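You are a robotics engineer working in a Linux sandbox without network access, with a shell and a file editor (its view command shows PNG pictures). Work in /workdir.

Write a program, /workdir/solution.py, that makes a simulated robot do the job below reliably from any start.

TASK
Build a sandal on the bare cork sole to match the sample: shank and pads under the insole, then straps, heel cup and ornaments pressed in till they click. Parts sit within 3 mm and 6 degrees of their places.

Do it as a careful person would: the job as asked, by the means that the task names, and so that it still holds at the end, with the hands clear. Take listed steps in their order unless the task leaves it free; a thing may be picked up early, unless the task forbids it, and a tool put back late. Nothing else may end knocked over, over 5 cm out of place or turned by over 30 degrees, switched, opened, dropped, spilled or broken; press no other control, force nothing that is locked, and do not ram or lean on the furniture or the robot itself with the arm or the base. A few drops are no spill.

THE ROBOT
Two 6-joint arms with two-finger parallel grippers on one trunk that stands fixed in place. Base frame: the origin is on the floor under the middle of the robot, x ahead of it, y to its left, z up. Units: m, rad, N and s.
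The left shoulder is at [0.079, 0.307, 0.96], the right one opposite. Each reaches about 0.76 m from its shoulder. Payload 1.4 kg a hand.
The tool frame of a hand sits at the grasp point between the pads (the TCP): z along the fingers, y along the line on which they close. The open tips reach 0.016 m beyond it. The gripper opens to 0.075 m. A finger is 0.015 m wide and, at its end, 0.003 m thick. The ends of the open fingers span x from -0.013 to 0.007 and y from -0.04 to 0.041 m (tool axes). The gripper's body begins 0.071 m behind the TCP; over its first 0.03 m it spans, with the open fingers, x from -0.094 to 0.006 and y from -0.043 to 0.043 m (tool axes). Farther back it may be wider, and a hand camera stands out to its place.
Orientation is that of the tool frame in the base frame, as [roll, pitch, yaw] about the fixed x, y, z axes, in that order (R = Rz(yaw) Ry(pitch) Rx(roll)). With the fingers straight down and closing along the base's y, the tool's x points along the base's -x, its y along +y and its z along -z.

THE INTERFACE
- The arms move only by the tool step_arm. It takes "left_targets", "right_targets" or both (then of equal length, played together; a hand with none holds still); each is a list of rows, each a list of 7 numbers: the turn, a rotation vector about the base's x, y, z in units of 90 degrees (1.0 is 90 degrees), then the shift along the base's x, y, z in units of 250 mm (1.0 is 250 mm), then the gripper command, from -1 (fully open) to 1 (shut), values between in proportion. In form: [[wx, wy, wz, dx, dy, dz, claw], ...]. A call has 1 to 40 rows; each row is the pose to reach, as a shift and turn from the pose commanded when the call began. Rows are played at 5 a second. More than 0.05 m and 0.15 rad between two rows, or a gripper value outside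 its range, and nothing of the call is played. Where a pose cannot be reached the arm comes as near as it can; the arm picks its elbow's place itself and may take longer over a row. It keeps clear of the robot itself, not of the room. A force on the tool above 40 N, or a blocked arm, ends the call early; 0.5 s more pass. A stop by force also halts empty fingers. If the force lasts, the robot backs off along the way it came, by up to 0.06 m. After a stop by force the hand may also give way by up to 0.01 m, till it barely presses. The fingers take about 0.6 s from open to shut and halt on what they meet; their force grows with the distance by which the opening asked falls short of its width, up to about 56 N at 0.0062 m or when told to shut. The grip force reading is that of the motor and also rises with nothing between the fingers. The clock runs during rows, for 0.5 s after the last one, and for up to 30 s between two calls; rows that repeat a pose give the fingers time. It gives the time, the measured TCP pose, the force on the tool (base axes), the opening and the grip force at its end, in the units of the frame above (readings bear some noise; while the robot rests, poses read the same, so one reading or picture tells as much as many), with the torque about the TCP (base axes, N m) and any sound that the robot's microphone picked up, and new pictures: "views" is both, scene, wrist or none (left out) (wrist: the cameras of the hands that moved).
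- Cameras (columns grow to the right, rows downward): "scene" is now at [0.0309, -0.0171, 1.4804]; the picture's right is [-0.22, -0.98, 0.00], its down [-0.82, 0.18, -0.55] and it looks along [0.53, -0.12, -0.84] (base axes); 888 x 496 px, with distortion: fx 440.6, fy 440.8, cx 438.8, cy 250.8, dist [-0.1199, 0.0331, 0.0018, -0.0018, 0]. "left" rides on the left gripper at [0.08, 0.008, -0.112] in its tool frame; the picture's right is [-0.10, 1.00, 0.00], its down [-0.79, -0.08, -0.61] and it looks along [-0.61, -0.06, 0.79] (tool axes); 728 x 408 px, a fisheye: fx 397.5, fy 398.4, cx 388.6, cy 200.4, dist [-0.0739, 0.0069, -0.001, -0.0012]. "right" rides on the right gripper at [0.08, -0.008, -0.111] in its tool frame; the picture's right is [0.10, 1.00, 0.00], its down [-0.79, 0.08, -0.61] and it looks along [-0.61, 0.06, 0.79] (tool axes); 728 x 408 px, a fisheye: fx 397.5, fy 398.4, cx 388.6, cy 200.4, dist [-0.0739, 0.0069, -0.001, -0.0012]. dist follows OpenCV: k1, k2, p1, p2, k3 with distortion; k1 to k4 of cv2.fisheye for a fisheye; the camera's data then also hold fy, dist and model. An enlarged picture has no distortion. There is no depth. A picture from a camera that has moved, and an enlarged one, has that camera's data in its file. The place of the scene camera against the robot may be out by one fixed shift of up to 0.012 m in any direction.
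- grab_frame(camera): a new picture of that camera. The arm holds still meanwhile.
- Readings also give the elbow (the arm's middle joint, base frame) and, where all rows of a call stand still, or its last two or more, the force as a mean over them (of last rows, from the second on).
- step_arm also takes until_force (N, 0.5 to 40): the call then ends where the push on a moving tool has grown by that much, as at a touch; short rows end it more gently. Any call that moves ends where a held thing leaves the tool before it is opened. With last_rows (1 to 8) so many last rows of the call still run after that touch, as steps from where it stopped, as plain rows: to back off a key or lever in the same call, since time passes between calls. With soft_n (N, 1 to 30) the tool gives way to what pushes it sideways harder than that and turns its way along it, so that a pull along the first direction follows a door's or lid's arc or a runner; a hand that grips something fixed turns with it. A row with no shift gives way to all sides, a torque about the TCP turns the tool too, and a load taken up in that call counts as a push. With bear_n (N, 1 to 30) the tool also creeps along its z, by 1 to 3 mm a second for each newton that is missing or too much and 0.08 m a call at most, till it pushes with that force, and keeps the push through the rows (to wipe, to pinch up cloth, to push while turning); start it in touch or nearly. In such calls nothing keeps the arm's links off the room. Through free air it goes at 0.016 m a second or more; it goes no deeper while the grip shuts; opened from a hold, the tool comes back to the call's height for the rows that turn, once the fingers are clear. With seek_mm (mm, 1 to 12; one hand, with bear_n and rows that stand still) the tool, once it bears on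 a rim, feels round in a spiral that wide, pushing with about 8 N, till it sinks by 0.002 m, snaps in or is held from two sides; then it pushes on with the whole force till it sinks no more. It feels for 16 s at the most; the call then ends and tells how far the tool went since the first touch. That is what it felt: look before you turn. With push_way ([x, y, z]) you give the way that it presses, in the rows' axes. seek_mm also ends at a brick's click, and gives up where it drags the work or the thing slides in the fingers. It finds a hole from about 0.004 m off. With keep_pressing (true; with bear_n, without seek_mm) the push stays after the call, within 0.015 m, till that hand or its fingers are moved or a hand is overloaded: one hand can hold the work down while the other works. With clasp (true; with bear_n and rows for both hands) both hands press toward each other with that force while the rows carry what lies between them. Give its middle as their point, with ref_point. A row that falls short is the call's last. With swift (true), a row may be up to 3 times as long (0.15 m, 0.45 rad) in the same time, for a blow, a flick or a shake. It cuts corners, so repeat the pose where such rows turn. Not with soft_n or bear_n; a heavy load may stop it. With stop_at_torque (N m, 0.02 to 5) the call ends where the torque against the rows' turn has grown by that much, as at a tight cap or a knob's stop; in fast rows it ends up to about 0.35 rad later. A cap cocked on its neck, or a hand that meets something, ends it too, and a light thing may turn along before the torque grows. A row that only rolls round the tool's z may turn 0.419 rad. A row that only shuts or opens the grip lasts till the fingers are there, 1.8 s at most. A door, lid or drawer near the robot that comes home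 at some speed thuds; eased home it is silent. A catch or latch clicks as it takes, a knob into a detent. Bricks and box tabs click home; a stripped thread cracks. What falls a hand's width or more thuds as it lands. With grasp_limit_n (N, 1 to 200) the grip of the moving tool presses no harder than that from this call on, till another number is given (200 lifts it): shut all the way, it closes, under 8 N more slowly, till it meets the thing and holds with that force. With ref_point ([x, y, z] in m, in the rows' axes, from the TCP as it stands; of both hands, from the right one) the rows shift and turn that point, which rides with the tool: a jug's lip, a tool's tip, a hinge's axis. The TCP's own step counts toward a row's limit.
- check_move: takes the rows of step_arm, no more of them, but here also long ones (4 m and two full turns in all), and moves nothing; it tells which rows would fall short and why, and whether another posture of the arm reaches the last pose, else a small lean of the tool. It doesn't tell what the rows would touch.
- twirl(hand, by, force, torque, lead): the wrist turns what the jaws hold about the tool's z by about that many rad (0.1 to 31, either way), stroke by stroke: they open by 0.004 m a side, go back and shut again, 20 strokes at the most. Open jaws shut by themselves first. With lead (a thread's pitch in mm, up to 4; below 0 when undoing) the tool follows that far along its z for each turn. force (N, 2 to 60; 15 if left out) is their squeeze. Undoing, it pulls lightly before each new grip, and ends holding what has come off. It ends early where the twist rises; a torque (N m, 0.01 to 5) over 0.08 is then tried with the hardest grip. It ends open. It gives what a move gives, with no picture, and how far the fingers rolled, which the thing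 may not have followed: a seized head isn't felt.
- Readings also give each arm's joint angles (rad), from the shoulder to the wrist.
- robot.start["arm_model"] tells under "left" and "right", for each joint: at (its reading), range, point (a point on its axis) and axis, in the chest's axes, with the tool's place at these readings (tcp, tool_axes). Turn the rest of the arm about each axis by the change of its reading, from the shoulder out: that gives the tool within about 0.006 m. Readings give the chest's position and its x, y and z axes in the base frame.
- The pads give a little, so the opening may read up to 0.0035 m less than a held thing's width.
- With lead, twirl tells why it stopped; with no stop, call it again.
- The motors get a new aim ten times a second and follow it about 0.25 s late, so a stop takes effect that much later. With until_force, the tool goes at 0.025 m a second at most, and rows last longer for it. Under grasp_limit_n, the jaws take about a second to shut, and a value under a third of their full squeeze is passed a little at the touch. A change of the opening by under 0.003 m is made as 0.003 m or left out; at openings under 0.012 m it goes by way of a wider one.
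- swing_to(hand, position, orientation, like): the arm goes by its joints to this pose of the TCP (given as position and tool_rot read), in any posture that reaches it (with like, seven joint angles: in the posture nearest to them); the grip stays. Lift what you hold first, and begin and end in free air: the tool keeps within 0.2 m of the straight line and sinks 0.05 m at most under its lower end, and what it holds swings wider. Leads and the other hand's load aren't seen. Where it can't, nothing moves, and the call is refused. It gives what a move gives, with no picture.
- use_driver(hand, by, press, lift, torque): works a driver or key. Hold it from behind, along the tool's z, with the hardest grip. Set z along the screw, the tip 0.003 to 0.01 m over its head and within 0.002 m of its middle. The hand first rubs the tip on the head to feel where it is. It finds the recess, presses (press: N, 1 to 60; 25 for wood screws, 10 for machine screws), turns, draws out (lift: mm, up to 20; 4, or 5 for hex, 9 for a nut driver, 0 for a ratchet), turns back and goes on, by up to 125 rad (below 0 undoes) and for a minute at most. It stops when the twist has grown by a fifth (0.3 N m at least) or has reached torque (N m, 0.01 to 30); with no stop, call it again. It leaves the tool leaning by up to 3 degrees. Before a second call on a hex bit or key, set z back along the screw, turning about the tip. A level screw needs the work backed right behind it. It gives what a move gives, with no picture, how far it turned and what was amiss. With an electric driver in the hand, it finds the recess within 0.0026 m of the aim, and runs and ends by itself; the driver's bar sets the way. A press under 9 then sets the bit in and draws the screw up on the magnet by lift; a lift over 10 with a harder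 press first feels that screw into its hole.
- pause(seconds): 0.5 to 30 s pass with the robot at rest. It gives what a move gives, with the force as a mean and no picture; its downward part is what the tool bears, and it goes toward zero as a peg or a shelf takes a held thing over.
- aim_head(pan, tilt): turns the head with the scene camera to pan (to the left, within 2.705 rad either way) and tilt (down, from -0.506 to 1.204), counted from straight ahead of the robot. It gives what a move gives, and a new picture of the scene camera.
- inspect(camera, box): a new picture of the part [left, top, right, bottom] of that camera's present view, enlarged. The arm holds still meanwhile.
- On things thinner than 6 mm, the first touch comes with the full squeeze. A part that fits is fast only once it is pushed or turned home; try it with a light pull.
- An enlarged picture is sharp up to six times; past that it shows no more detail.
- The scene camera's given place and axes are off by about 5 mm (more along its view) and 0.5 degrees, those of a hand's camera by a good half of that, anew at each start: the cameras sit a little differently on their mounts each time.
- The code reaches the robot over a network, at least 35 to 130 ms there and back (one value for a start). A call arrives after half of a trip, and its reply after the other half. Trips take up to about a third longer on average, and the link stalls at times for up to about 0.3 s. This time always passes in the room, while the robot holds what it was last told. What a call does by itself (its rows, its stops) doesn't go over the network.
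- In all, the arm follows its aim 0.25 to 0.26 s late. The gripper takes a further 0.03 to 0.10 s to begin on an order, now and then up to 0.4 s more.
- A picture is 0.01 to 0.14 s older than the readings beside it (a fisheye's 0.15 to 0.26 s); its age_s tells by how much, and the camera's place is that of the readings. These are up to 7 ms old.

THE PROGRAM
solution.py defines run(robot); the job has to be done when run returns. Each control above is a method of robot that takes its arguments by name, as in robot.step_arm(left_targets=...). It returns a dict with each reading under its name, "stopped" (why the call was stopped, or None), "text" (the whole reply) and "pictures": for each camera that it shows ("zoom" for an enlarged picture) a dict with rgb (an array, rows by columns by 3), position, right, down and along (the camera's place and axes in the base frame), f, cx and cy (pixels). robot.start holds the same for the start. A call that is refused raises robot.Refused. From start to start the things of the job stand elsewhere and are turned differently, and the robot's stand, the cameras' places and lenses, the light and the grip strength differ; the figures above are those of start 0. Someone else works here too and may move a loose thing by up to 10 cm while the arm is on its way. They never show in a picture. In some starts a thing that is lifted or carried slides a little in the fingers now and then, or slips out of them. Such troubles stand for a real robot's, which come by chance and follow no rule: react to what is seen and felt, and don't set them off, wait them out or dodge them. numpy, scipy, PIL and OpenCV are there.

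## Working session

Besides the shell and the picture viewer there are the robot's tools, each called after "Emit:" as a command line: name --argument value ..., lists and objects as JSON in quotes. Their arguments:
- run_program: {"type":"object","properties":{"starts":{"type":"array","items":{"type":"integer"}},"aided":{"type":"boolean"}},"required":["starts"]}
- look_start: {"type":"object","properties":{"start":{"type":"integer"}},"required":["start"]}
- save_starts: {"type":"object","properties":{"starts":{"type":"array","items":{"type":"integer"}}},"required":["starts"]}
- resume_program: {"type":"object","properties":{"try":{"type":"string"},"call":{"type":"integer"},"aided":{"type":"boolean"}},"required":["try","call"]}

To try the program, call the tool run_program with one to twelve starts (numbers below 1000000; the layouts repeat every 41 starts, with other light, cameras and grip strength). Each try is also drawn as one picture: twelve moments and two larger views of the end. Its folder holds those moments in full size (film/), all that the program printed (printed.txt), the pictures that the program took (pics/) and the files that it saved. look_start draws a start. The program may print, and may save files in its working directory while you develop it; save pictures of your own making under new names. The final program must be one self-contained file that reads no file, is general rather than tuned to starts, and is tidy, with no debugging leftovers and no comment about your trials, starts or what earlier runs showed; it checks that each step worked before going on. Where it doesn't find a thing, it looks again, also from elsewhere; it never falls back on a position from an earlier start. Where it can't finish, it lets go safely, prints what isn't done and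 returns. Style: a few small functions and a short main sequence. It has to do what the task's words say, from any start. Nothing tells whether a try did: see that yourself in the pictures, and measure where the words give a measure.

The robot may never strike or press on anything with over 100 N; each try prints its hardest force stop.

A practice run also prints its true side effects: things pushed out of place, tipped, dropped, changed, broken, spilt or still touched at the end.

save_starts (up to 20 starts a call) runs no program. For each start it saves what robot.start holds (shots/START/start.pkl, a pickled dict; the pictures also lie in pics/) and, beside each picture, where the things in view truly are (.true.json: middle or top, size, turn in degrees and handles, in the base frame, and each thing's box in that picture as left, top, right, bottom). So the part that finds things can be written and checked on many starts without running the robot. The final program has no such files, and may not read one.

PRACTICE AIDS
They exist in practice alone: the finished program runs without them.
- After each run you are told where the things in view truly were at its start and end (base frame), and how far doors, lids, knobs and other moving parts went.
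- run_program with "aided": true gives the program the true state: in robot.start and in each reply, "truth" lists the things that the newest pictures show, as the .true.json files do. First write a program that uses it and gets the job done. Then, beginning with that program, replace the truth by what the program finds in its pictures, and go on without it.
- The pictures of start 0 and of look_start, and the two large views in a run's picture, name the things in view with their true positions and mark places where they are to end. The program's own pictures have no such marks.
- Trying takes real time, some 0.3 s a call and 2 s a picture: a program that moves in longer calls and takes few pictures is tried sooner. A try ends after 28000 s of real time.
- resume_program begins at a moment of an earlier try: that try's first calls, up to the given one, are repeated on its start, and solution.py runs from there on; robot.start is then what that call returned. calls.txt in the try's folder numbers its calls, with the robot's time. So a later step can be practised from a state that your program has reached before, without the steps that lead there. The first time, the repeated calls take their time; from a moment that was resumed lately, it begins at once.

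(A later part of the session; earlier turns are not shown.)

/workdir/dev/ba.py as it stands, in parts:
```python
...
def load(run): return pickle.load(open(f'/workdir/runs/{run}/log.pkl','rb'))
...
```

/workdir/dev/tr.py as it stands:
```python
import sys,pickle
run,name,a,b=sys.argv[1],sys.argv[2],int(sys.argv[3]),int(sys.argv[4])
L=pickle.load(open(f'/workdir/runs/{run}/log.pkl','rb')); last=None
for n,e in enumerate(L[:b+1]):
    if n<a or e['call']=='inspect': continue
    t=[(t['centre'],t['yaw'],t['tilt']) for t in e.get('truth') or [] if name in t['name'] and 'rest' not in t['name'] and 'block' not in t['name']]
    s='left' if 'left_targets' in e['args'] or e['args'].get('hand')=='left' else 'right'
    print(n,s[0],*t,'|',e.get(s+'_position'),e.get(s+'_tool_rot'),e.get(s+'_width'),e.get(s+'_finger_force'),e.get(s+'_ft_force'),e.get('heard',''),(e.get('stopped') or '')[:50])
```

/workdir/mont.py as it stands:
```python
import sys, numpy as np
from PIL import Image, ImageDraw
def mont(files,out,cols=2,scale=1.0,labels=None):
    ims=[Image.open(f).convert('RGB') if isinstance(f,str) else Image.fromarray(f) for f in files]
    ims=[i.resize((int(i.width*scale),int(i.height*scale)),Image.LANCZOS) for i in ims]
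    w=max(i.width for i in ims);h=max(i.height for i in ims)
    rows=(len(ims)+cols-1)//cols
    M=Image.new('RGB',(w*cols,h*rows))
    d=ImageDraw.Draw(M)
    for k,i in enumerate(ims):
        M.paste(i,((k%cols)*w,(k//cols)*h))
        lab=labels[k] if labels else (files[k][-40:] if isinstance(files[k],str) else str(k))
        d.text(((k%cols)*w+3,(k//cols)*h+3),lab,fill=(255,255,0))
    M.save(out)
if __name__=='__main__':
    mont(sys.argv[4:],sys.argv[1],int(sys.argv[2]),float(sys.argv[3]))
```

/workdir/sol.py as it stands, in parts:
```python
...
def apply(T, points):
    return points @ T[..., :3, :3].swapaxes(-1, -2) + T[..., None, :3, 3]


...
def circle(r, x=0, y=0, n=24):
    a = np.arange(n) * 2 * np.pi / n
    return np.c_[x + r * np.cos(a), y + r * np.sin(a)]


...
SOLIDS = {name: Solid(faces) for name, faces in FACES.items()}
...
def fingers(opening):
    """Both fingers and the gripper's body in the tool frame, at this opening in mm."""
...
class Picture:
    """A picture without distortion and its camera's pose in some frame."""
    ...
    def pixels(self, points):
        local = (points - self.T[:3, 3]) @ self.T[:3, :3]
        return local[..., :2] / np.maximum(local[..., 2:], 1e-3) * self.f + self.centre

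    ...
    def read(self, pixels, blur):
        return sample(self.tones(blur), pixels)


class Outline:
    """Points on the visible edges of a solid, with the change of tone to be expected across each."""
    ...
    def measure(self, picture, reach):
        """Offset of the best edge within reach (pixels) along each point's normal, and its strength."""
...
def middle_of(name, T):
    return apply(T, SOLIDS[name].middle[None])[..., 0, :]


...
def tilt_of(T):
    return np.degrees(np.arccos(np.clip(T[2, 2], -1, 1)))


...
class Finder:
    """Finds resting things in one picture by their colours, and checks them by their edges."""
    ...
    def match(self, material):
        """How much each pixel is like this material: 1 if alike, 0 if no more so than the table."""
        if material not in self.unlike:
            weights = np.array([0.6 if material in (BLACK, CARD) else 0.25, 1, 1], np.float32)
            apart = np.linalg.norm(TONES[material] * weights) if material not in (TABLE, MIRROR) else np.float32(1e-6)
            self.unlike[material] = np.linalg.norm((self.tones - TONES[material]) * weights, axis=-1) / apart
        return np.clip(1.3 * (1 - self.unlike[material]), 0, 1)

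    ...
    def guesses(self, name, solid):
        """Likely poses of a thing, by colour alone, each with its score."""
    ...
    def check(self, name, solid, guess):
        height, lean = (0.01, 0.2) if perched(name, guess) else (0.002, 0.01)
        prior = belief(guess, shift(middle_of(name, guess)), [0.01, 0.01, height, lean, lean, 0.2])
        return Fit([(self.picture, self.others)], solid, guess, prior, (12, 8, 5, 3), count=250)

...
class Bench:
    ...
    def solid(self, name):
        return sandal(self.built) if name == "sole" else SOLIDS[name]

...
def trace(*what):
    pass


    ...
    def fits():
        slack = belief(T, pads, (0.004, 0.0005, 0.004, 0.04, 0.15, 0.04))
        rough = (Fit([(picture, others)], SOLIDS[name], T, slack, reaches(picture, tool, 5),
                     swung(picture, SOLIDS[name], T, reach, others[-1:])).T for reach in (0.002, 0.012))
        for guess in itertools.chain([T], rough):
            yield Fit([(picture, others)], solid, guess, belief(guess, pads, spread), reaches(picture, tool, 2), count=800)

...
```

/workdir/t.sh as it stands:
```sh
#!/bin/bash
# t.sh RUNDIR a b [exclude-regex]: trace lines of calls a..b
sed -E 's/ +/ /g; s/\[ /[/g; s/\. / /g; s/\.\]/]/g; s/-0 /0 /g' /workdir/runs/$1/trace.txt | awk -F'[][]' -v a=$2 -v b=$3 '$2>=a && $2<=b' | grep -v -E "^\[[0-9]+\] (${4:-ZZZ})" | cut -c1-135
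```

```bash
cd /workdir && grep -E "BUILT|TROUBLE" runs/059_start13/trace.txt | cut -c1-90; a=$(grep "BUILT forefoot" runs/059_start13/trace.txt | tr -d '[' | cut -d']' -f1); b=$(grep "BUILT insole" runs/059_start13/trace.txt | tr -d '[' | cut -d']' -f1); ./t.sh 059_start13 $a $b 'hold|at grasp|landed|sample|sign|stand|buckle|toe|wide|instep|small|large|heel cup|sole' | head -50
```

```text
[105] BUILT shank TRUE [-0.6 -0.2 -0.1] yaw 1.0 tilt 0
[110] TROUBLE the heel pad is not where it was
[146] BUILT heel pad TRUE [-1.6 -0.5 -0.6] yaw 33.0 tilt 0
[174] BUILT forefoot pad TRUE [ 0.4  0.1 -0.6] yaw 1.0 tilt 0
[189] TROUBLE it slipped out of the fingers
[297] BUILT insole TRUE [-1.   0.  -0.1] yaw 0.0 tilt 0
[361] BUILT toe strap TRUE [ 0.4  0.2 -0.2] yaw 0.0 tilt 0
[409] BUILT wide strap TRUE [ 0.4  0.1 -0.1] yaw 0.0 tilt 0
[458] BUILT instep strap TRUE [-0.  -0.1 -0.2] yaw 0.0 tilt 0
[494] TROUBLE it slipped out of the fingers
[534] BUILT heel cup TRUE [ 0.9 -0.2 -0.1] yaw -1.0 tilt 0
[577] BUILT small stud TRUE [-0.9  0.2  0.4] yaw 35.0 tilt 0
[590] TROUBLE the buckle is not held as it should be
[622] TROUBLE the buckle is not where it was
[662] TROUBLE the buckle is nowhere to be seen
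[174] home 0.6087962962962963
[174] part forefoot pad l q 0.87 n 421 [-3.5 0.3 3.5 1 -0.3 0.4]
[174] unseated 0.6368650686231943
[174] BUILT forefoot pad TRUE [0.4 0.1 -0.6] yaw 1.0 tilt 0
[174] CHECKPOINT forefoot pad t 324.6 wall 355
[177] insole l q 0.96 n 484 [-2 -1.2 -1 0.6 0 0 ]
[179] insole l q 0.95 n 479 [-0.4 -1.3 0 0 0.3 -0.1]
[182] felt insole [-0.4 -0.4 -0.8] [-1.4, -0.7, 3.9]
[187] gripped insole 65.39999999999999 66.95753165340741 19.7
[189] TROUBLE it slipped out of the fingers
[199] scan [27.7 41.6 74 ] {}
[213] insole l q 0.91 n 478 [-3.2 6 -5.6 1.3 -16.5 -0.1]
[215] insole l q 0.81 n 468 [0 0.6 0.4 0.2 -0.4 0.2]
[218] gripped insole 62.9 64.07044274978901 19.5
[223] aim [-5 0.6 -11.5 0.1 0.8 0.1] miss 2.7 tilt 0.8 TRUE [4 -1 12] yaw 0.0 tilt 1
[225] aim [2.2 0.3 0.1 -0.1 -0.2 0 ] miss 2.3 tilt 0.5 TRUE [-3 -1 1] yaw 0.0 tilt 0
[227] aim [-3.1 3.6 -6.4 0.6 0.6 0.1] miss 2.5 tilt 0.5 TRUE [2 -4 8] yaw 0.0 tilt 1
[229] aim [-2 2.8 -6.5 0.4 0.5 -0.1] miss 1.4 tilt 0.5 TRUE [1 -3 8] yaw 0.0 tilt 1
[231] aim [-1.4 1.3 -6.2 0 0.3 0.2] miss 0.8 tilt 0.5 TRUE [1 -2 5] yaw 0.0 tilt 1
[233] down [-1.3 0.8 0.1 0.4 0.3 -0.2] TRUE [-2 0 1] yaw 0.0 tilt 1
[236] aim [-4.9 0.6 -9.8 0.3 0.9 -0.2] miss 2.9 tilt 0.6 TRUE [4 -1 10] yaw 0.0 tilt 1
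[238] aim [-1.1 1.2 -2.6 0.4 0.2 0.3] miss 1.1 tilt 0.1 TRUE [0 -2 4] yaw 0.0 tilt 0
[240] aim [-0.6 0 -3.1 0 0.1 0 ] miss 0.8 tilt 0.2 TRUE [0 -1 5] yaw 0.0 tilt 0
[242] aim [0 1 0 0.4 0.1 0 ] miss 1.1 tilt 0.2 TRUE [-1 -1 1] yaw 0.0 tilt 0
[244] aim [-0.1 0.1 -3.4 0.3 0.2 0 ] miss 1.2 tilt 0.2 TRUE [0 -1 5] yaw 0.0 tilt 0
[246] aim [0.4 -0.6 -2.8 0.2 0.2 0 ] miss 1.8 tilt 0.4 TRUE [-1 0 4] yaw 0.0 tilt 0
[248] aim [0.3 0 -2.4 0.3 0.4 0 ] miss 1.3 tilt 0.5 TRUE [-1 -1 4] yaw 0.0 tilt 0
[250] aim [-0.9 0.5 -2.2 0.3 0.6 -0.1] miss 0.4 tilt 0.3 TRUE [0 0 4] yaw 0.0 tilt 0
[252] down [-1.4 1.3 0.1 0.1 -0.2 0.1] TRUE [-1 0 1] yaw 0.0 tilt 0
[255] aim [-1.7 0.7 -4.2 0.5 0.6 -0.2] miss 0.8 tilt 0.3 TRUE [1 -1 6] yaw 1.0 tilt 1
[257] aim [0.2 -0.1 -1.3 0.3 0 0.1] miss 0.9 tilt 0.3 TRUE [-1 0 3] yaw 0.0 tilt 0
[259] aim [1.4 -1.7 0.3 -0.2 0.1 -0.1] miss 2.3 tilt 0.5 TRUE [-2 1 1] yaw 0.0 tilt 0
[261] aim [-2.2 2.5 -8.7 0.6 0.6 0.3] miss 1.2 tilt 0.2 TRUE [2 -3 10] yaw 0.0 tilt 1
[263] aim [1 -1.5 0.3 0 0 0 ] miss 1.7 tilt 0.4 TRUE [-1 1 1] yaw 0.0 tilt 0
[265] aim [-1.6 0.4 -3.7 0.4 0.5 -0.1] miss 0.8 tilt 0.3 TRUE [1 -1 5] yaw 0.0 tilt 1
[267] down [1.1 0 2.4 -0.2 -0.2 0.1] TRUE [1 0 4] yaw 0.0 tilt 0
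[270] aim [-0.9 -0.1 -3 0.2 0.3 0 ] miss 0.9 tilt 0.2 TRUE [0 0 6] yaw 0.0 tilt 0
[272] aim [-0.7 0.3 -4.5 0.3 0.3 0 ] miss 1.1 tilt 0.1 TRUE [0 -1 6] yaw 0.0 tilt 0
[274] aim [-3.7 3.2 -7.5 0.8 0.9 -0.1] miss 2.3 tilt 0.1 TRUE [3 -4 9] yaw 0.0 tilt 1
[276] aim [-3.3 1.6 -9.1 0.5 0.5 0 ] miss 0.8 tilt 0.6 TRUE [3 -2 11] yaw 0.0 tilt 1
[278] aim [-0.4 3.6 -5.5 0.4 0.8 0.2] miss 2.9 tilt 0.9 TRUE [0 -4 7] yaw 0.0 tilt 1
[280] aim [-4.7 4.3 -10.8 1 1.7 -0.2] miss 2.7 tilt 0.4 TRUE [4 -5 12] yaw 0.0 tilt 2
[282] aim [-2.1 1.4 -6 0.5 0.1 -0.1] miss 0.5 tilt 0.6 TRUE [1 -2 8] yaw 0.0 tilt 0
[284] down [1 -0.6 -0.1 0 0.4 0.1] TRUE [1 -1 1] yaw 0.0 tilt 0
[287] aim [-1 1 -1.3 0.1 -0.2 0 ] miss 1.0 tilt 0.5 TRUE [0 -1 3] yaw 0.0 tilt 0
[289] aim [-0.6 -0.2 -4.1 0.3 0.3 0 ] miss 1.4 tilt 0.3 TRUE [0 0 5] yaw 0.0 tilt 0
[291] aim [-0.5 0.4 -2.4 0.4 0.3 0.1] miss 0.5 tilt 0.3 TRUE [0 -1 4] yaw 0.0 tilt 0
[293] down [-0.3 0.2 -0.1 -0.3 -0.1 -0.2] TRUE [-1 0 1] yaw 0.0 tilt 0
[297] part insole l q 0.98 n 460 [-0.1 0.6 0.8 0 -0.1 -0.2]
[297] unseated 0.6504435701216127
```

```bash
cd /workdir && python3 - <<'E'
import glob,re,collections
picks=collections.Counter(); 
for f in sorted(glob.glob('runs/05[5-9]*/trace.txt')):
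    cur=None; out=[]
    for l in open(f):
        m=re.match(r'\[(\d+)\] gripped (\D+) (.*)',l)
        if m: cur=(m[2],int(m[1]),m[3][:5]); picks[m[2]]+=1
        m=re.match(r'\[(\d+)\] TROUBLE it slipped',l)
        if m and cur: out.append(f'{cur[0]} +{int(m[1])-cur[1]}')
    if out: print(f[5:17],out)
print(picks)
E
./t.sh 059_start13 577 700 'aim|landed|sample|sign|toe|wide|instep|small|heel cup|sole|END' | head -40; python3 dev/tr.py 059_start13 buckle 578 598 | cut -c1-150
```

```text
055_start1/t ['insole +1']
057_start4/t ['large stud +35']
057_start7/t ['toe strap +2']
058_start41/ ['buckle +4', 'buckle +22']
059_start13/ ['insole +2', 'heel cup +4']
059_start19/ ['shank +4']
059_start20/ ['insole +2']
Counter({'toe strap': 78, 'heel cup': 70, 'instep strap': 68, 'wide strap': 62, 'heel pad': 47, 'shank': 44, 'forefoot pad': 40, 'buckle': 40, 'insole': 33, 'small stud': 32, 'large stud': 25})
[577] BUILT small stud TRUE [-0.9 0.2 0.4] yaw 35.0 tilt 0
[577] CHECKPOINT small stud t 1063.1 wall 1142
[579] buckle r q 0.77 n 343 [1.8 0.7 -3.6 0.2 0.8 0.1]
[579] stand r q 0.97 n 346 [0.4 -3.5 -1.2 -0.2 -0.2 0.1]
[581] buckle r q 0.83 n 372 [-2 -1.8 2.3 -0.4 0.6 0.2]
[584] felt buckle [1.7 -0.6 0.4] [0.0, 0.3, 2.7]
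[587] at grasp [0.9 0.9 -0.7 2.4 1.8 2.3]
[588] gripped buckle 0.0 28.13954755588368 21.1
[590] hold buckle r q 0.03 n 435 [0.3 -0.7 0.5 -0.2 0.3 1.6]
[590] TROUBLE the buckle is not held as it should be
[597] stand r q 0.96 n 465 [1.9 -11.2 0.6 -0.2 -0.9 -1.9]
[597] scan [53.8 -22.7 74 ] {'buckle': array([544., -191., 759])}
[600] buckle r q 0.63 n 421 [1 2.4 -14.8 -3.1 -7.5 -3.7]
[600] stand r q 0.97 n 452 [-0.6 1.9 -1.5 -0.6 -0.1 -0.5]
[603] buckle r q 0.62 n 234 [2.2 4.4 -4.1 2.1 7.3 3.8]
[605] buckle r q 0.63 n 223 [-0.9 1 -0.1 0 -0.1 -0.4]
[606] at grasp [-0.3 4 0.9 -4.8 2.4 2.5]
[607] at grasp [-3.1 -0.4 -1.3 4.3 7.2 0.2]
[608] at grasp [-0.2 -0.2 1 -5.1 3.4 0.6]
[609] gripped buckle 53.8 55.72357828509976 29.7
[611] hold buckle r q 0.54 n 584 [0.1 0.7 0.2 -2.8 2.8 0.9]
[613] hold buckle r q 0.68 n 583 [-0.3 0.6 0.7 2.5 1.9 -0.3]
[614] put down [2.7 3.7 5.1 -1.9 13.8 15.8]
[620] buckle r q 0.74 n 385 [6.4 -16.1 -0.4 1.5 1 -3.1]
[622] buckle r q 0.44 n 383 [-1.9 3.9 1.2 -1.7 -0.3 -0.6]
[622] TROUBLE the buckle is not where it was
[625] stand r q 0.95 n 377 [-4.3 1.8 -5.7 -0.5 0.3 0.2]
[625] large stud r q 0.00 n 0 [-3.9 15.7 0.3 0 0 0 ]
[625] scan [37.4 -36.8 74 ] {}
[627] large stud r q 0.99 n 388 [-0.5 -3.8 0.6 0.1 0 0.1]
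[627] scan [30.5 -33.7 74 ] {}
[629] stand r q 0.95 n 438 [4.5 -0.8 -6.1 -0.7 0.1 -0.2]
[629] scan [50.5 -33.7 74 ] {}
[634] stand l q 0.01 n 17 [0 -1.6 0 0 0 0.8]
[634] large stud l q 0.65 n 401 [7.8 -0.4 0.7 0 0 -0.1]
[634] scan [30.5 -15.3 74 ] {}
[639] stand r q 0.96 n 429 [1.8 -1.4 -0.1 0 0.1 0.3]
[639] large stud r q 0.99 n 379 [-4.5 0.6 1 -0.1 0.2 0.4]
[639] scan [50.5 -15.3 74 ] {}
[641] scan [30.5 3.1 74 ] {}
578 r ([0.545, -0.224, 0.762], 176.0, 0) | [0.5098, -0.2219, 0.8678] [-3.133, 0.387, 3.102] 0.0596 0.1 [0.5, -0.5, -0.6]  
580 r ([0.545, -0.224, 0.762], 176.0, 0) | [0.5301, -0.2203, 0.8161] [-3.14, 0.379, 3.101] 0.0376 0.0 [-0.7, 0.5, -0.9]  
582 r ([0.545, -0.224, 0.762], 176.0, 0) | [0.5317, -0.2208, 0.8181] [-3.138, 0.382, 3.101] 0.0 39.6 [-1.9, 0.2, -0.2]  
583 r ([0.545, -0.224, 0.762], 176.0, 0) | [0.5428, -0.2226, 0.7945] [-3.129, 0.363, 3.105] 0.0 39.1 [0.6, 0.6, 0.1]  
584 r ([0.545, -0.224, 0.762], 176.0, 0) | [0.5448, -0.2239, 0.7872] [-3.124, 0.37, 3.105] 0.0 39.1 [0.0, 0.3, 2.7]  
585 r ([0.545, -0.224, 0.762], 176.0, 0) | [0.5418, -0.2232, 0.7911] [-3.122, 0.357, 3.112] 0.0 39.2 [2.0, 0.3, -0.7]  
586 r ([0.545, -0.224, 0.762], 176.0, 0) | [0.5417, -0.2233, 0.7909] [-3.12, 0.357, 3.112] 0.038 0.1 [2.2, 1.0, -0.1]  
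587 r ([0.545, -0.224, 0.762], 176.0, 0) | [0.5419, -0.2242, 0.7842] [-3.126, 0.365, 3.105] 0.038 0.1 [-2.8, 0.6, 0.4]  
588 r ([0.55, -0.222, 0.76], 174.0, 90) | [0.5493, -0.2206, 0.7941] [-3.14, 0.389, 3.105] 0.0 21.1 [-0.1, 0.4, 1.1]  
589 r ([0.554, -0.187, 0.744], 170.0, 180) | [0.5413, -0.2235, 0.8072] [-3.124, 0.358, 3.108] 0.0 21.5 [3.0, 0.4, -0.2]  
591 r ([0.554, -0.187, 0.744], 170.0, 180) | [0.5416, -0.2236, 0.8071] [-3.124, 0.358, 3.108] 0.0 21.7 [1.4, 0.8, 0.6]  
592 r ([0.554, -0.187, 0.744], 170.0, 180) | [0.5416, -0.224, 0.807] [-3.122, 0.358, 3.108] 0.0 21.2 [-0.5, -0.2, -0.7]  
593 r ([0.554, -0.187, 0.744], 170.0, 180) | [0.5415, -0.2236, 0.807] [-3.122, 0.358, 3.108] 0.038 0.0 [0.7, -0.2, 0.5]  
594 r ([0.554, -0.187, 0.744], 170.0, 180) | [0.5393, -0.2231, 0.8331] [-3.122, 0.358, 3.11] 0.038 0.1 [1.1, 1.2, -0.8]  
595 r ([0.554, -0.187, 0.744], 170.0, 180) | [0.5, -0.2181, 0.9663] [-2.861, -0.365, -1.405] 0.075 0.1 [-3.1, -1.0, -0.9]  
596 r ([0.554, -0.187, 0.744], 170.0, 180) | [0.5422, -0.2128, 0.9182] [-2.857, -0.454, -1.42] 0.075 0.1 [-2.5, -1.4, 0.0]  
598 r ([0.554, -0.187, 0.744], 170.0, 180) | [0.4388, -0.239, 0.9166] [2.958, 0.105, 2.988] 0.066 0.1 [1.3, -0.6, 0.8]  
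```

```bash
cd /workdir && grep -n -i -B1 -A7 -E "def buckle|\"stand\"|def stud|def tips|FINGER_RINGS =" src/20_models.py | cut -c1-170 | head -90; python3 mont.py v/m.png 3 0.5 runs/059_start13/f0581_buckle.jpg runs/059_start13/f0590_hold_buckle.jpg runs/059_start13/f0600_buckle.jpg runs/059_start13/f0613_hold_buckle.jpg runs/059_start13/f0620_buckle.jpg runs/059_start13/f0622_buckle.jpg
```

```text
109-
110:def stud_faces(radius, dome, pin, material, wall):
111-    cap = [(dome * np.cos(a), 10.66 + 4 * np.sin(a)) for a in np.radians([0, 25, 50, 72])]
112-    body = lathe([(radius, STUD_PIN), (radius, 10.65)] + cap, material)
113-    return ([(wall, loops) for _, loops in body[:24]] + body[24:]
114-            + lathe([(pin - 1.05, 0), (pin, 1.7), (pin, STUD_PIN - 0.001)], wall, 12))
115-
116-
117:def buckle_faces():
118-    half = mirrored([(25.4, 0), (24.5, 5.4), (21.6, 8.55), (16.0, 11.0), (9.6, 12.0), (0, 10.85)])
119-    line, section = curve(np.r_[half, -half[1:]], 41)[:-1], mirrored([(2.26, 0), (2.43, 0.75), (2.1, 2.2), (1.2, 3.2), (0, 3.5)])
120-    plan = line[:, None] + section[:, :1] * loop_normals(line)[:, None]
121-    rings = np.dstack([plan, 3.8 + section[:, 1] - 4.1 * (plan[..., 0] / 25) ** 2])
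122-    faces = loft(np.r_[rings, rings[:1]], GOLD, False) + prism(oblong(21.65, 10.8), BUCKLE_PIN, 6.3, GOLD)
123-    faces += prism(oblong(6.9, 18), BUCKLE_PIN + 0.1, 6.55, GOLD)
124-    faces += sum((flat(oblong(20, 2.4, 0, y, 1.1, 2), 6.6, STEEL) for y in (-3.73, 0, 3.73)), [])
--
159-    "small stud": stud_faces(7, 5.1, 2.1, GOLD, GOLD), "large stud": stud_faces(11, 8, 3, SILVER, MIRROR), "buckle": buckle_faces(),
160:    "stand": stand_faces(), "block": prism(oblong(50, 30), 0, 12, WOOD), "rest": prism(oblong(30, 220), 0, 14, WOOD),
161-    "sign": sign_faces()})
162-
163-
164-@functools.lru_cache(maxsize=20)
165-def sandal(parts):
166-    """The sole with these parts in their places."""
167-    shown = [name for name in parts if name not in POCKETS or "insole" not in parts]
--
175-
176:FINGER_RINGS = [(16, 4.2, -3.8, 0.1, 1.8), (15.5, 6, -5.4, 0.1, 2.7), (2, 6, -17.7, 0.1, 5.2), (-11.4, 6.1, -29.9, 0.9, 7.6),
177-                (-24.3, 6.2, -41, 1.6, 12.9), (-47.6, 6.3, -63, 3, 22.6), (-62, 6.4, -90, 3.6, 25)]
178-
179-
180:def tips(opening):
181-    """Corners of the pads' ends in the tool frame; they reach a little beyond what shows of the fingers."""
182-    return np.array([(x, y * (opening / 2 + 3), 17.2) for x in (-7.7, 7.7) for y in (-1, 1)]) * MM
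183-
184-
185-@functools.lru_cache(maxsize=40)
186-def fingers(opening):
187-    """Both fingers and the gripper's body in the tool frame, at this opening in mm."""
```

View /workdir/v/m.png

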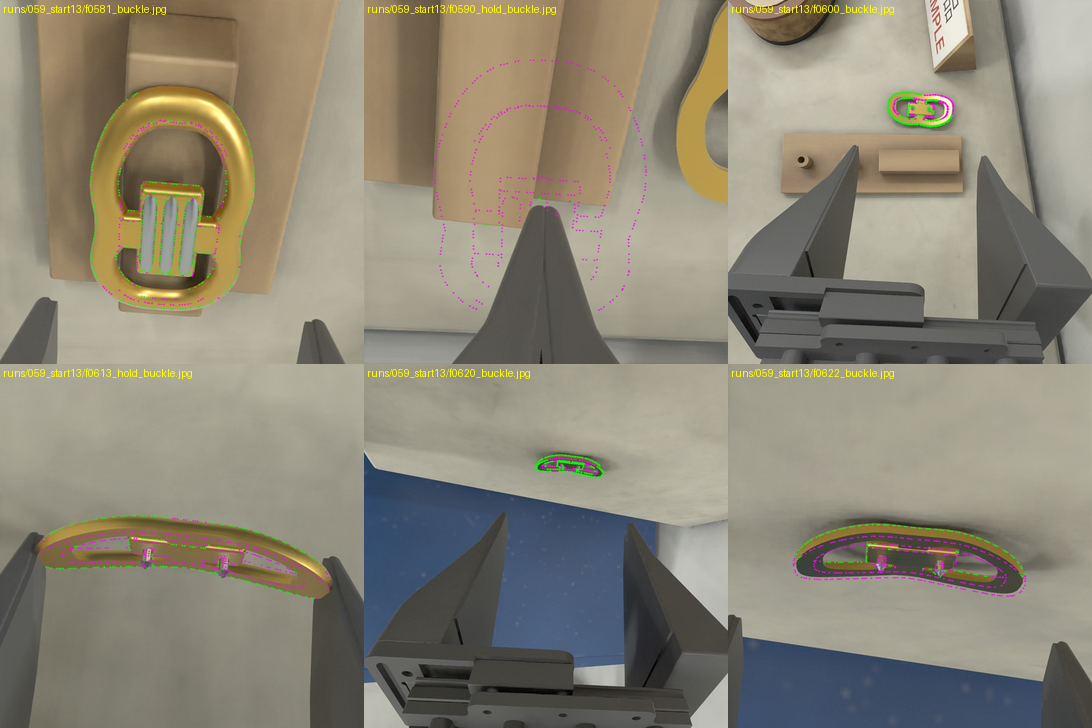

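```bash
cd /workdir && sed -n '1,30p;124,158p' src/20_models.py | cut -c1-190; python3 - <<'E'
import glob,re
for f in sorted(glob.glob('runs/05[7-9]*/trace.txt')):
    L=open(f).read().split('\n'); out=[]; on=False; lastg=''
    for l in L:
        l=re.sub(' +',' ',l).replace('[ ','[')
        if 'at grasp' in l: lastg=l.split('[')[2].split()[2]
        if 'gripped buckle' in l: on=True; out.append(f'| g{lastg} w{float(l.split()[3]):.0f}')
        if on and 'hold buckle' in l and out[-1][0]=='|': out.append('h'+l.split('[')[2].split()[2])
        if on and '] down' in l: out.append('d'+l.split('[')[2].split()[2]+'/'+l.split('[')[3].split()[2].strip(']'))
        if 'BUILT' in l: on=False
    if out: print(f[5:17],*out)
E
```

```text
# ---------------------------------------------------------------- the things, measured in mm

TOP, FLOOR, TAB, STUD_PIN, BUCKLE_PIN = 34.0, 31.1, 9.5, 5.6, 3.9
OUTLINE = curve(np.array([
    (-0.7, -127.8), (-17.9, -122.3), (-26.6, -115.2), (-33.3, -104.1), (-37.2, -87.1), (-39.5, -59.7),
    (-41.7, -30.8), (-45.9, -1.4), (-48.9, 26.0), (-48.6, 48.6), (-44.4, 71.7), (-37.4, 91.2), (-27.2, 107.4),
    (-15.2, 119.1), (-3.3, 125.3), (8.7, 127.0), (18.4, 125.1), (28.0, 118.5), (37.1, 106.7), (44.6, 89.0),
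    (48.3, 68.9), (49.0, 44.9), (45.8, 20.4), (40.3, -9.2), (37.3, -34.7), (37.0, -63.7), (35.6, -88.6),
    (31.9, -104.3), (25.2, -115.3), (16.5, -122.4), (-0.7, -127.8)]), 91)[:-1]
SLOTS = {"heel cup": (-0.78, -82.0, 32.23, 10), "instep strap": (-2.0, -22.5, 34.94, 20),
         "wide strap": (-1.6, 29.7, 41.95, 28), "toe strap": (2.39, 73.8, 39.95, 12)}
POCKETS = {"shank": (oblong(14, 90), -1.62, -17.57, 6), "heel pad": (circle(17.85, n=32), -0.61, -90.86, 9),
           "forefoot pad": (oblong(52, 30, r=12), 0.38, 53.74, 9)}
PADS = {"heel pad": BLUE, "forefoot pad": GREEN}
ARCHES = {
    "toe strap": [(40.0, 9.5), (38.9, 16.3), (35.6, 22.1), (29.9, 27.0), (21.6, 30.7), (11.6, 33.1), (0, 34.0)],
    "wide strap": [(42.0, 9.5), (40.8, 23.1), (37.6, 33.5), (32.2, 41.7), (24.2, 47.5), (13.7, 50.6), (0, 51.8)],
    "instep strap": [(35.0, 9.5), (34.3, 29.3), (32.0, 46.4), (28.1, 59.8), (25.6, 64.7), (22.5, 68.6),
                     (18.7, 71.2), (14.2, 72.9), (0, 74.0)]}
STITCHES = {"toe strap": (24, 4.44), "wide strap": (31, 4.37), "instep strap": (37, 4.22)}
CUP_MIDDLE = 24
CUP_WALL = [(32.7, 46.9, 27.7), (31.9, 37.1, 37.0), (30.5, 27.8, 43.7), (28.0, 19.4, 48.6), (23.3, 11.6, 52.6),
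            (16.2, 5.1, 55.4), (7.4, 1.3, 56.9), (0, -0.1, 57.3)]


def mirrored(half):
    half = np.array(half, float)
    other = half[-2::-1].copy()
    faces += sum((flat(oblong(20, 2.4, 0, y, 1.1, 2), 6.6, STEEL) for y in (-3.73, 0, 3.73)), [])
    return faces + sum((lathe([(0.1, 0), (1.35, 1.3), (0.85, 1.35), (0.85, BUCKLE_PIN - 0.01)], STEEL, 8, x) for x in (-7, 7)), [])


def stand_faces():
    posts = prism(circle(6, 0, 7, 12), 6.01, 18, WOOD) + prism(circle(5, 0, 45, 12), 6.01, 18, WOOD)
    return prism(oblong(50, 150), 0, 6, WOOD) + prism(oblong(18, 64, 0, -38), 6.01, 18, WOOD) + posts


def sign_faces():
    card = np.array([(-19.5, -45, 2), (-1.1, -45, 48), (-1.1, 45, 48), (-19.5, 45, 2)])
    return loft([[(-20, y, 0), (20, y, 0), (0, y, 50)] for y in (-48, 48)], WOOD) + [(CARD, [card])]


def seat(x, y, z):
    return shift(x * MM, y * MM, z * MM)


def on_strap(name, pin):
    return SEATS[name] @ seat(0, 0, ARCHES[name][-1][1] + 1.5 - pin)


SEATS = {name: seat(x, y, FLOOR - depth) for name, (_, x, y, depth) in POCKETS.items()}
SEATS["insole"] = seat(0, 0, FLOOR)
SEATS.update({name: seat(*SLOTS[name][:2], TOP - TAB) for name in ARCHES})
SEATS["heel cup"] = seat(-0.77, -122.4, TOP - TAB)
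CARRIERS = {"small stud": "toe strap", "buckle": "wide strap", "large stud": "instep strap"}
INLAYS, UPPERS = (*POCKETS, "insole"), (*ARCHES, "heel cup")
PINS = {"small stud": STUD_PIN, "buckle": BUCKLE_PIN, "large stud": STUD_PIN}
SEATS.update({name: on_strap(strap, PINS[name]) for name, strap in CARRIERS.items()})

FACES = {"shank": prism(POCKETS["shank"][0], 0, 6, STEEL), **{name: pad_faces(name) for name in PADS}}
FACES.update({name: strap_faces(name) for name in ARCHES})
FACES.update({
    "sole": sole_faces(), "insole": prism(inset(9.6, 1), 0, 4, BEIGE), "heel cup": cup_faces(),
057_start0/t | g0.2 w26 h0.2 d-2.6/-1.8 | g3.7 w28 h1.6 d-2.1/2.2 | g0.5 w26 h0.3 d-2.6/-1.8 | g-0.7 w26 h1. d-2.5/-1.8 | g0.1 w26 h0.6 d-2.9/-1.8 | g-0.4 w28 h-0.4 | g-0.9 w2 h-0.1
057_start1/t | g-1.6 w26 h0.3 d-3./-1.8
057_start10/ | g0.2 w27 h-0.1 d-2.5/-1.8
057_start11/ | g0.1 w27 h0.4 d-2.9/-1.8
057_start4/t | g0.5 w27 h-0.3 d-2.8/-1.8 | g-0.6 w26 h-0. d-2.2/-1.8
057_start5/t | g-0.2 w27 h0.7 d-2.5/-1.8
057_start7/t | g-0.2 w26 h0.5 d-2.6/-1.8 | g0.2 w27 h0.4 d-2.5/-1.8 | g-0. w27 h0.3 d-3./-1.8
057_start9/t | g0.2 w27 h0.5 d-2.2/-1.8 | g2. w26 h0.4 d-2.6/-1.8
058_start12/ | g-0.3 w26 h-0.1 d-2.8/-1.8
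058_start14/ | g-0.6 w26 h-0.1 d-2.8/-1.8
058_start16/ | g0.2 w27 h-1. d-2.7/-1.8
058_start41/ | g0.3 w26 h0.1 | g2.4 w0 h-5.3 | g0.8 w0 h-12.3 | g-0.1 w0 h-10.3
058_start44/ | g1.1 w27 h0.4 | g-0.4 w27 h0.6 d-2.3/-1.8
058_start45/ | g0.2 w27 h0.2 | g0.5 w27 h0.2 d-1.8/-0.8
058_start47/ | g-0.5 w27 h-0.3 d-2.9/-1.8
059_start13/ | g-0.7 w0 h0.5 | g1. w54 h0.2
059_start15/ | g0.3 w27 h-0.3 d-3./-1.8
059_start17/ | g0.3 w27 h0.4 d-2.5/-1.8
059_start18/ | g-0.6 w26 h-0.5 d-2.9/-1.8
059_start19/ | g0.6 w27 h0.6 d-0.8/0.2 d-3./-1.8
059_start21/ | g1.1 w27 h0.9 d-2.1/-0.8
059_start22/ | g-0.3 w27 h-0.3 d-2.9/-1.8
```

```bash
cd /workdir && python3 dev/tr.py 059_start13 buckle 600 622 | cut -c1-130; python3 - <<'E'
import pickle,cv2,numpy as np
L=pickle.load(open('/workdir/runs/059_start13/log.pkl','rb'))
ims=[cv2.resize(cv2.imdecode(L[n]['pictures']['zoom']['jpg'],1)[...,::-1],(500,500)) for n in (625,627)]
cv2.imwrite('/workdir/v/m.png',np.hstack(ims))
E
```

```text
601 r ([0.554, -0.187, 0.744], 170.0, 180) | [0.457, -0.249, 0.8968] [2.723, 0.445, -2.852] 0.066 0.1 [2.7, 0.1, 0.2]  
602 r ([0.554, -0.187, 0.744], 170.0, 180) | [0.54, -0.2168, 0.7874] [-2.878, 0.737, -1.62] 0.066 0.1 [-1.2, 0.1, 0.2]  
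604 r ([0.554, -0.187, 0.744], 170.0, 180) | [0.5498, -0.212, 0.7863] [-3.014, 0.768, -1.667] 0.074 0.0 [0.6, -0.4, 0.1]  
606 r ([0.554, -0.187, 0.744], 170.0, 180) | [0.5541, -0.1917, 0.7611] [-3.006, 0.771, -1.668] 0.074 0.1 [-0.1, 0.4, -0.6]  
607 r ([0.554, -0.187, 0.744], 170.0, 180) | [0.5569, -0.1872, 0.7634] [-2.997, 0.764, -1.66] 0.074 0.0 [0.8, -0.5, 0.0]  
608 r ([0.554, -0.187, 0.744], 170.0, 180) | [0.5539, -0.1874, 0.7609] [-3.002, 0.773, -1.665] 0.074 0.2 [1.3, -0.5, 0.5]  
609 r ([0.553, -0.187, 0.745], 170.0, 179) | [0.5536, -0.1879, 0.761] [-3.005, 0.773, -1.667] 0.0538 29.7 [0.6, 0.1, 0.2]  
610 r ([0.552, -0.188, 0.771], 170.0, 179) | [0.5527, -0.1882, 0.7866] [-3.005, 0.766, -1.668] 0.0538 29.5 [-2.6, -0.7, -0.3]  
612 r ([0.375, -0.354, 0.78], -161.0, 95) | [0.3697, -0.3368, 0.7885] [-3.11, -0.717, -1.18] 0.0538 29.9 [-0.8, -0.2, -0.7]  
614 r ([0.377, -0.351, 0.763], -159.0, 92) | [0.3699, -0.3356, 0.7701] [-3.098, -0.77, -1.162] 0.0538 30.3 [-1.1, 1.7, 11.6]  
615 r ([0.377, -0.351, 0.763], -159.0, 92) | [0.3701, -0.335, 0.7708] [-3.1, -0.769, -1.157] 0.0538 30.1 [-0.1, 0.7, 2.9]  
616 r ([0.382, -0.364, 0.744], -163.0, 180) | [0.3753, -0.333, 0.7726] [-3.062, -0.771, -1.183] 0.0737 0.1 [0.9, 1.7, 3.1]  
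617 r ([0.382, -0.364, 0.744], -163.0, 180) | [0.3781, -0.3549, 0.7811] [-3.098, -0.768, -1.159] 0.0738 0.1 [-0.4, 0.8, -0.1]  
618 r ([0.382, -0.364, 0.744], -163.0, 180) | [0.3192, -0.3163, 0.8371] [-2.421, 0.346, -3.082] 0.0648 0.1 [0.5, -0.6, 0.2]  
619 r ([0.382, -0.364, 0.744], -163.0, 180) | [0.3491, -0.2839, 0.8235] [3.131, 0.806, 1.957] 0.0648 0.0 [1.2, 1.5, -0.6]  
621 r ([0.382, -0.364, 0.744], -163.0, 180) | [0.3684, -0.3355, 0.7862] [3.138, 0.777, 1.911] 0.0648 0.1 [-1.0, -1.3, -0.4]  
```

View /workdir/v/m.png

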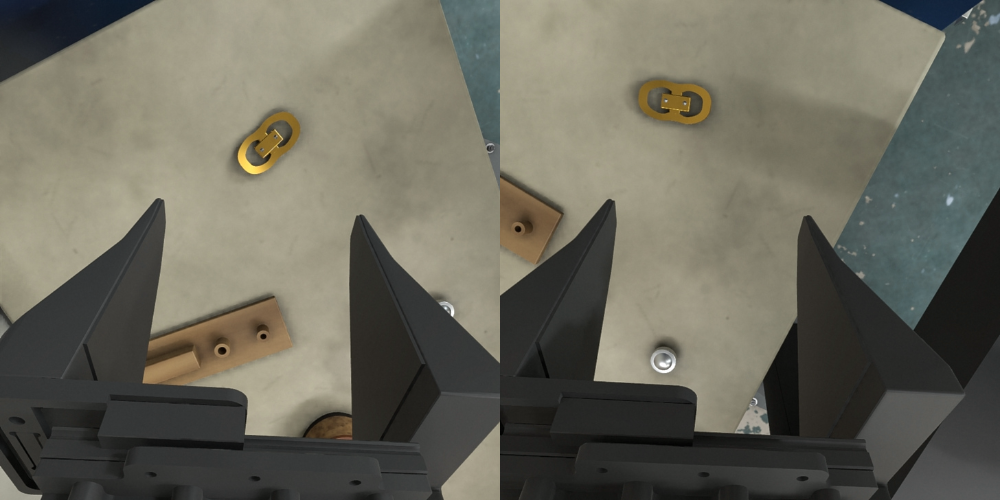

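```bash
cd /workdir && cat > dev/pic.py <<'E'
import sys,pickle,glob; sys.path[:0]=['/workdir','/workdir/dev']
from sol import *
np.set_printoptions(precision=2,suppress=True,linewidth=200)
_c={}
def load(run):
    if run not in _c: _c[run]=(pickle.load(open(f'/workdir/runs/{run}/log.pkl','rb')),pickle.load(open(f'/workdir/runs/{run}/fits.pkl','rb')))
    return _c[run]
def pic(run,n,what=None):
    L,F=load(run); f=[f for f in F if f[0]==n and (what is None or f[1]==what)][0]
    p=Picture.__new__(Picture); p.__dict__.update(f[2]); p.blurs={}; p.rgb=cv2.imdecode(L[n]['pictures']['zoom']['jpg'],1)
    return p,f
def state(run,n):
    k=max(k for k in (int(s.split('state')[-1][:-4]) for s in glob.glob(f'/workdir/runs/{run}/state*.pkl')) if k<=n)
    return pickle.load(open(f'/workdir/runs/{run}/state{k}.pkl','rb'))
def draw(p,solid,T,others=(),crop=True,size=400):
    o=Outline(p,solid,T,others,700); im=(255*(p.rgb/255.)**.7).astype(np.uint8)
    px=p.pixels(apply(T,solid.points)); c=(px.min(0)+px.max(0))/2; r=np.ptp(px,axis=0).max()*.65; s=size/2/r
    im=cv2.warpAffine(im,np.array([[s,0,size/2-s*c[0]],[0,s,size/2-s*c[1]]]),(size,size),flags=cv2.INTER_CUBIC)
    if len(o.points):
        off,pw=o.measure(p,3)
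        for x,u,b,pl in zip(o.pixels,off,pw,o.plain): cv2.circle(im,tuple((((x-c)*s+size/2)*16).astype(int)),16,(0,255,0) if abs(u)<1.5 and b>.3 else (0,128,255) if pl else (255,0,255),-1,cv2.LINE_AA,4)
    return im[...,::-1]
E
cat > dev/fb.py <<'E'
from pic import *
run='059_start13'; ims=[]
for n in (597,625,627):
    p,f=pic(run,n); st=state(run,n); own=[(fingers(round(f[6],1)),f[5])]
    F=Finder(p,st['table'],[(SOLIDS[k],T) for k,T in st['poses'].items() if k in('stand','large stud','sign')]+own)
    G=sorted(F.guesses('buckle',SOLIDS['buckle']),key=lambda g:-g[0])[:12]
    R=[(s,F.check('buckle',SOLIDS['buckle'],T)) for s,T in G]
    print(n,[(round(float(s),2),round(r.quality,2),round(tilt_of(r.T))) for s,r in R])
    b=max(R,key=lambda r:r[1].quality*min(1,r[0]/.5))[1]; ims.append(draw(p,SOLIDS['buckle'],b.T,own)); print(middle_of('buckle',b.T)*1e3)
cv2.imwrite('/workdir/v/m.png',np.hstack(ims))
E
cd dev; python3 fb.py
```

```text
597 [(0.75, np.float64(0.75), 180), (0.74, np.float64(0.68), 159), (0.74, np.float64(0.69), 162), (0.73, np.float64(0.72), 172), (0.73, np.float64(0.72), 163), (0.72, np.float64(0.77), 174), (0.67, np.float64(0.74), 167), (0.65, np.float64(0.66), 180), (0.63, np.float64(0.72), 171), (0.63, np.float64(0.74), 170), (0.62, np.float64(0.51), 0), (0.62, np.float64(0.43), 27)]
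[ 546.33 -189.64  746.25]
625 [(0.68, np.float64(0.42), 180), (0.67, np.float64(0.43), 180), (0.56, np.float64(0.36), 0), (0.55, np.float64(0.44), 0), (0.5, np.float64(0.42), 180), (0.48, np.float64(0.3), 180), (0.47, np.float64(0.33), 180), (0.47, np.float64(0.29), 180), (0.46, np.float64(0.19), 180), (0.44, np.float64(0.21), 180), (0.42, np.float64(0.24), 180), (0.4, np.float64(0.22), 180)]
[ 373.76 -364.53  761.11]
627 [(0.68, np.float64(0.47), 180), (0.66, np.float64(0.46), 180), (0.57, np.float64(0.4), 0), (0.55, np.float64(0.35), 0), (0.51, np.float64(0.45), 180), (0.5, np.float64(0.29), 180), (0.48, np.float64(0.28), 180), (0.48, np.float64(0.27), 180), (0.46, np.float64(0.19), 180), (0.46, np.float64(0.21), 180), (0.42, np.float64(0.2), 180), (0.41, np.float64(0.17), 180)]
[ 369.84 -362.28  758.49]
```

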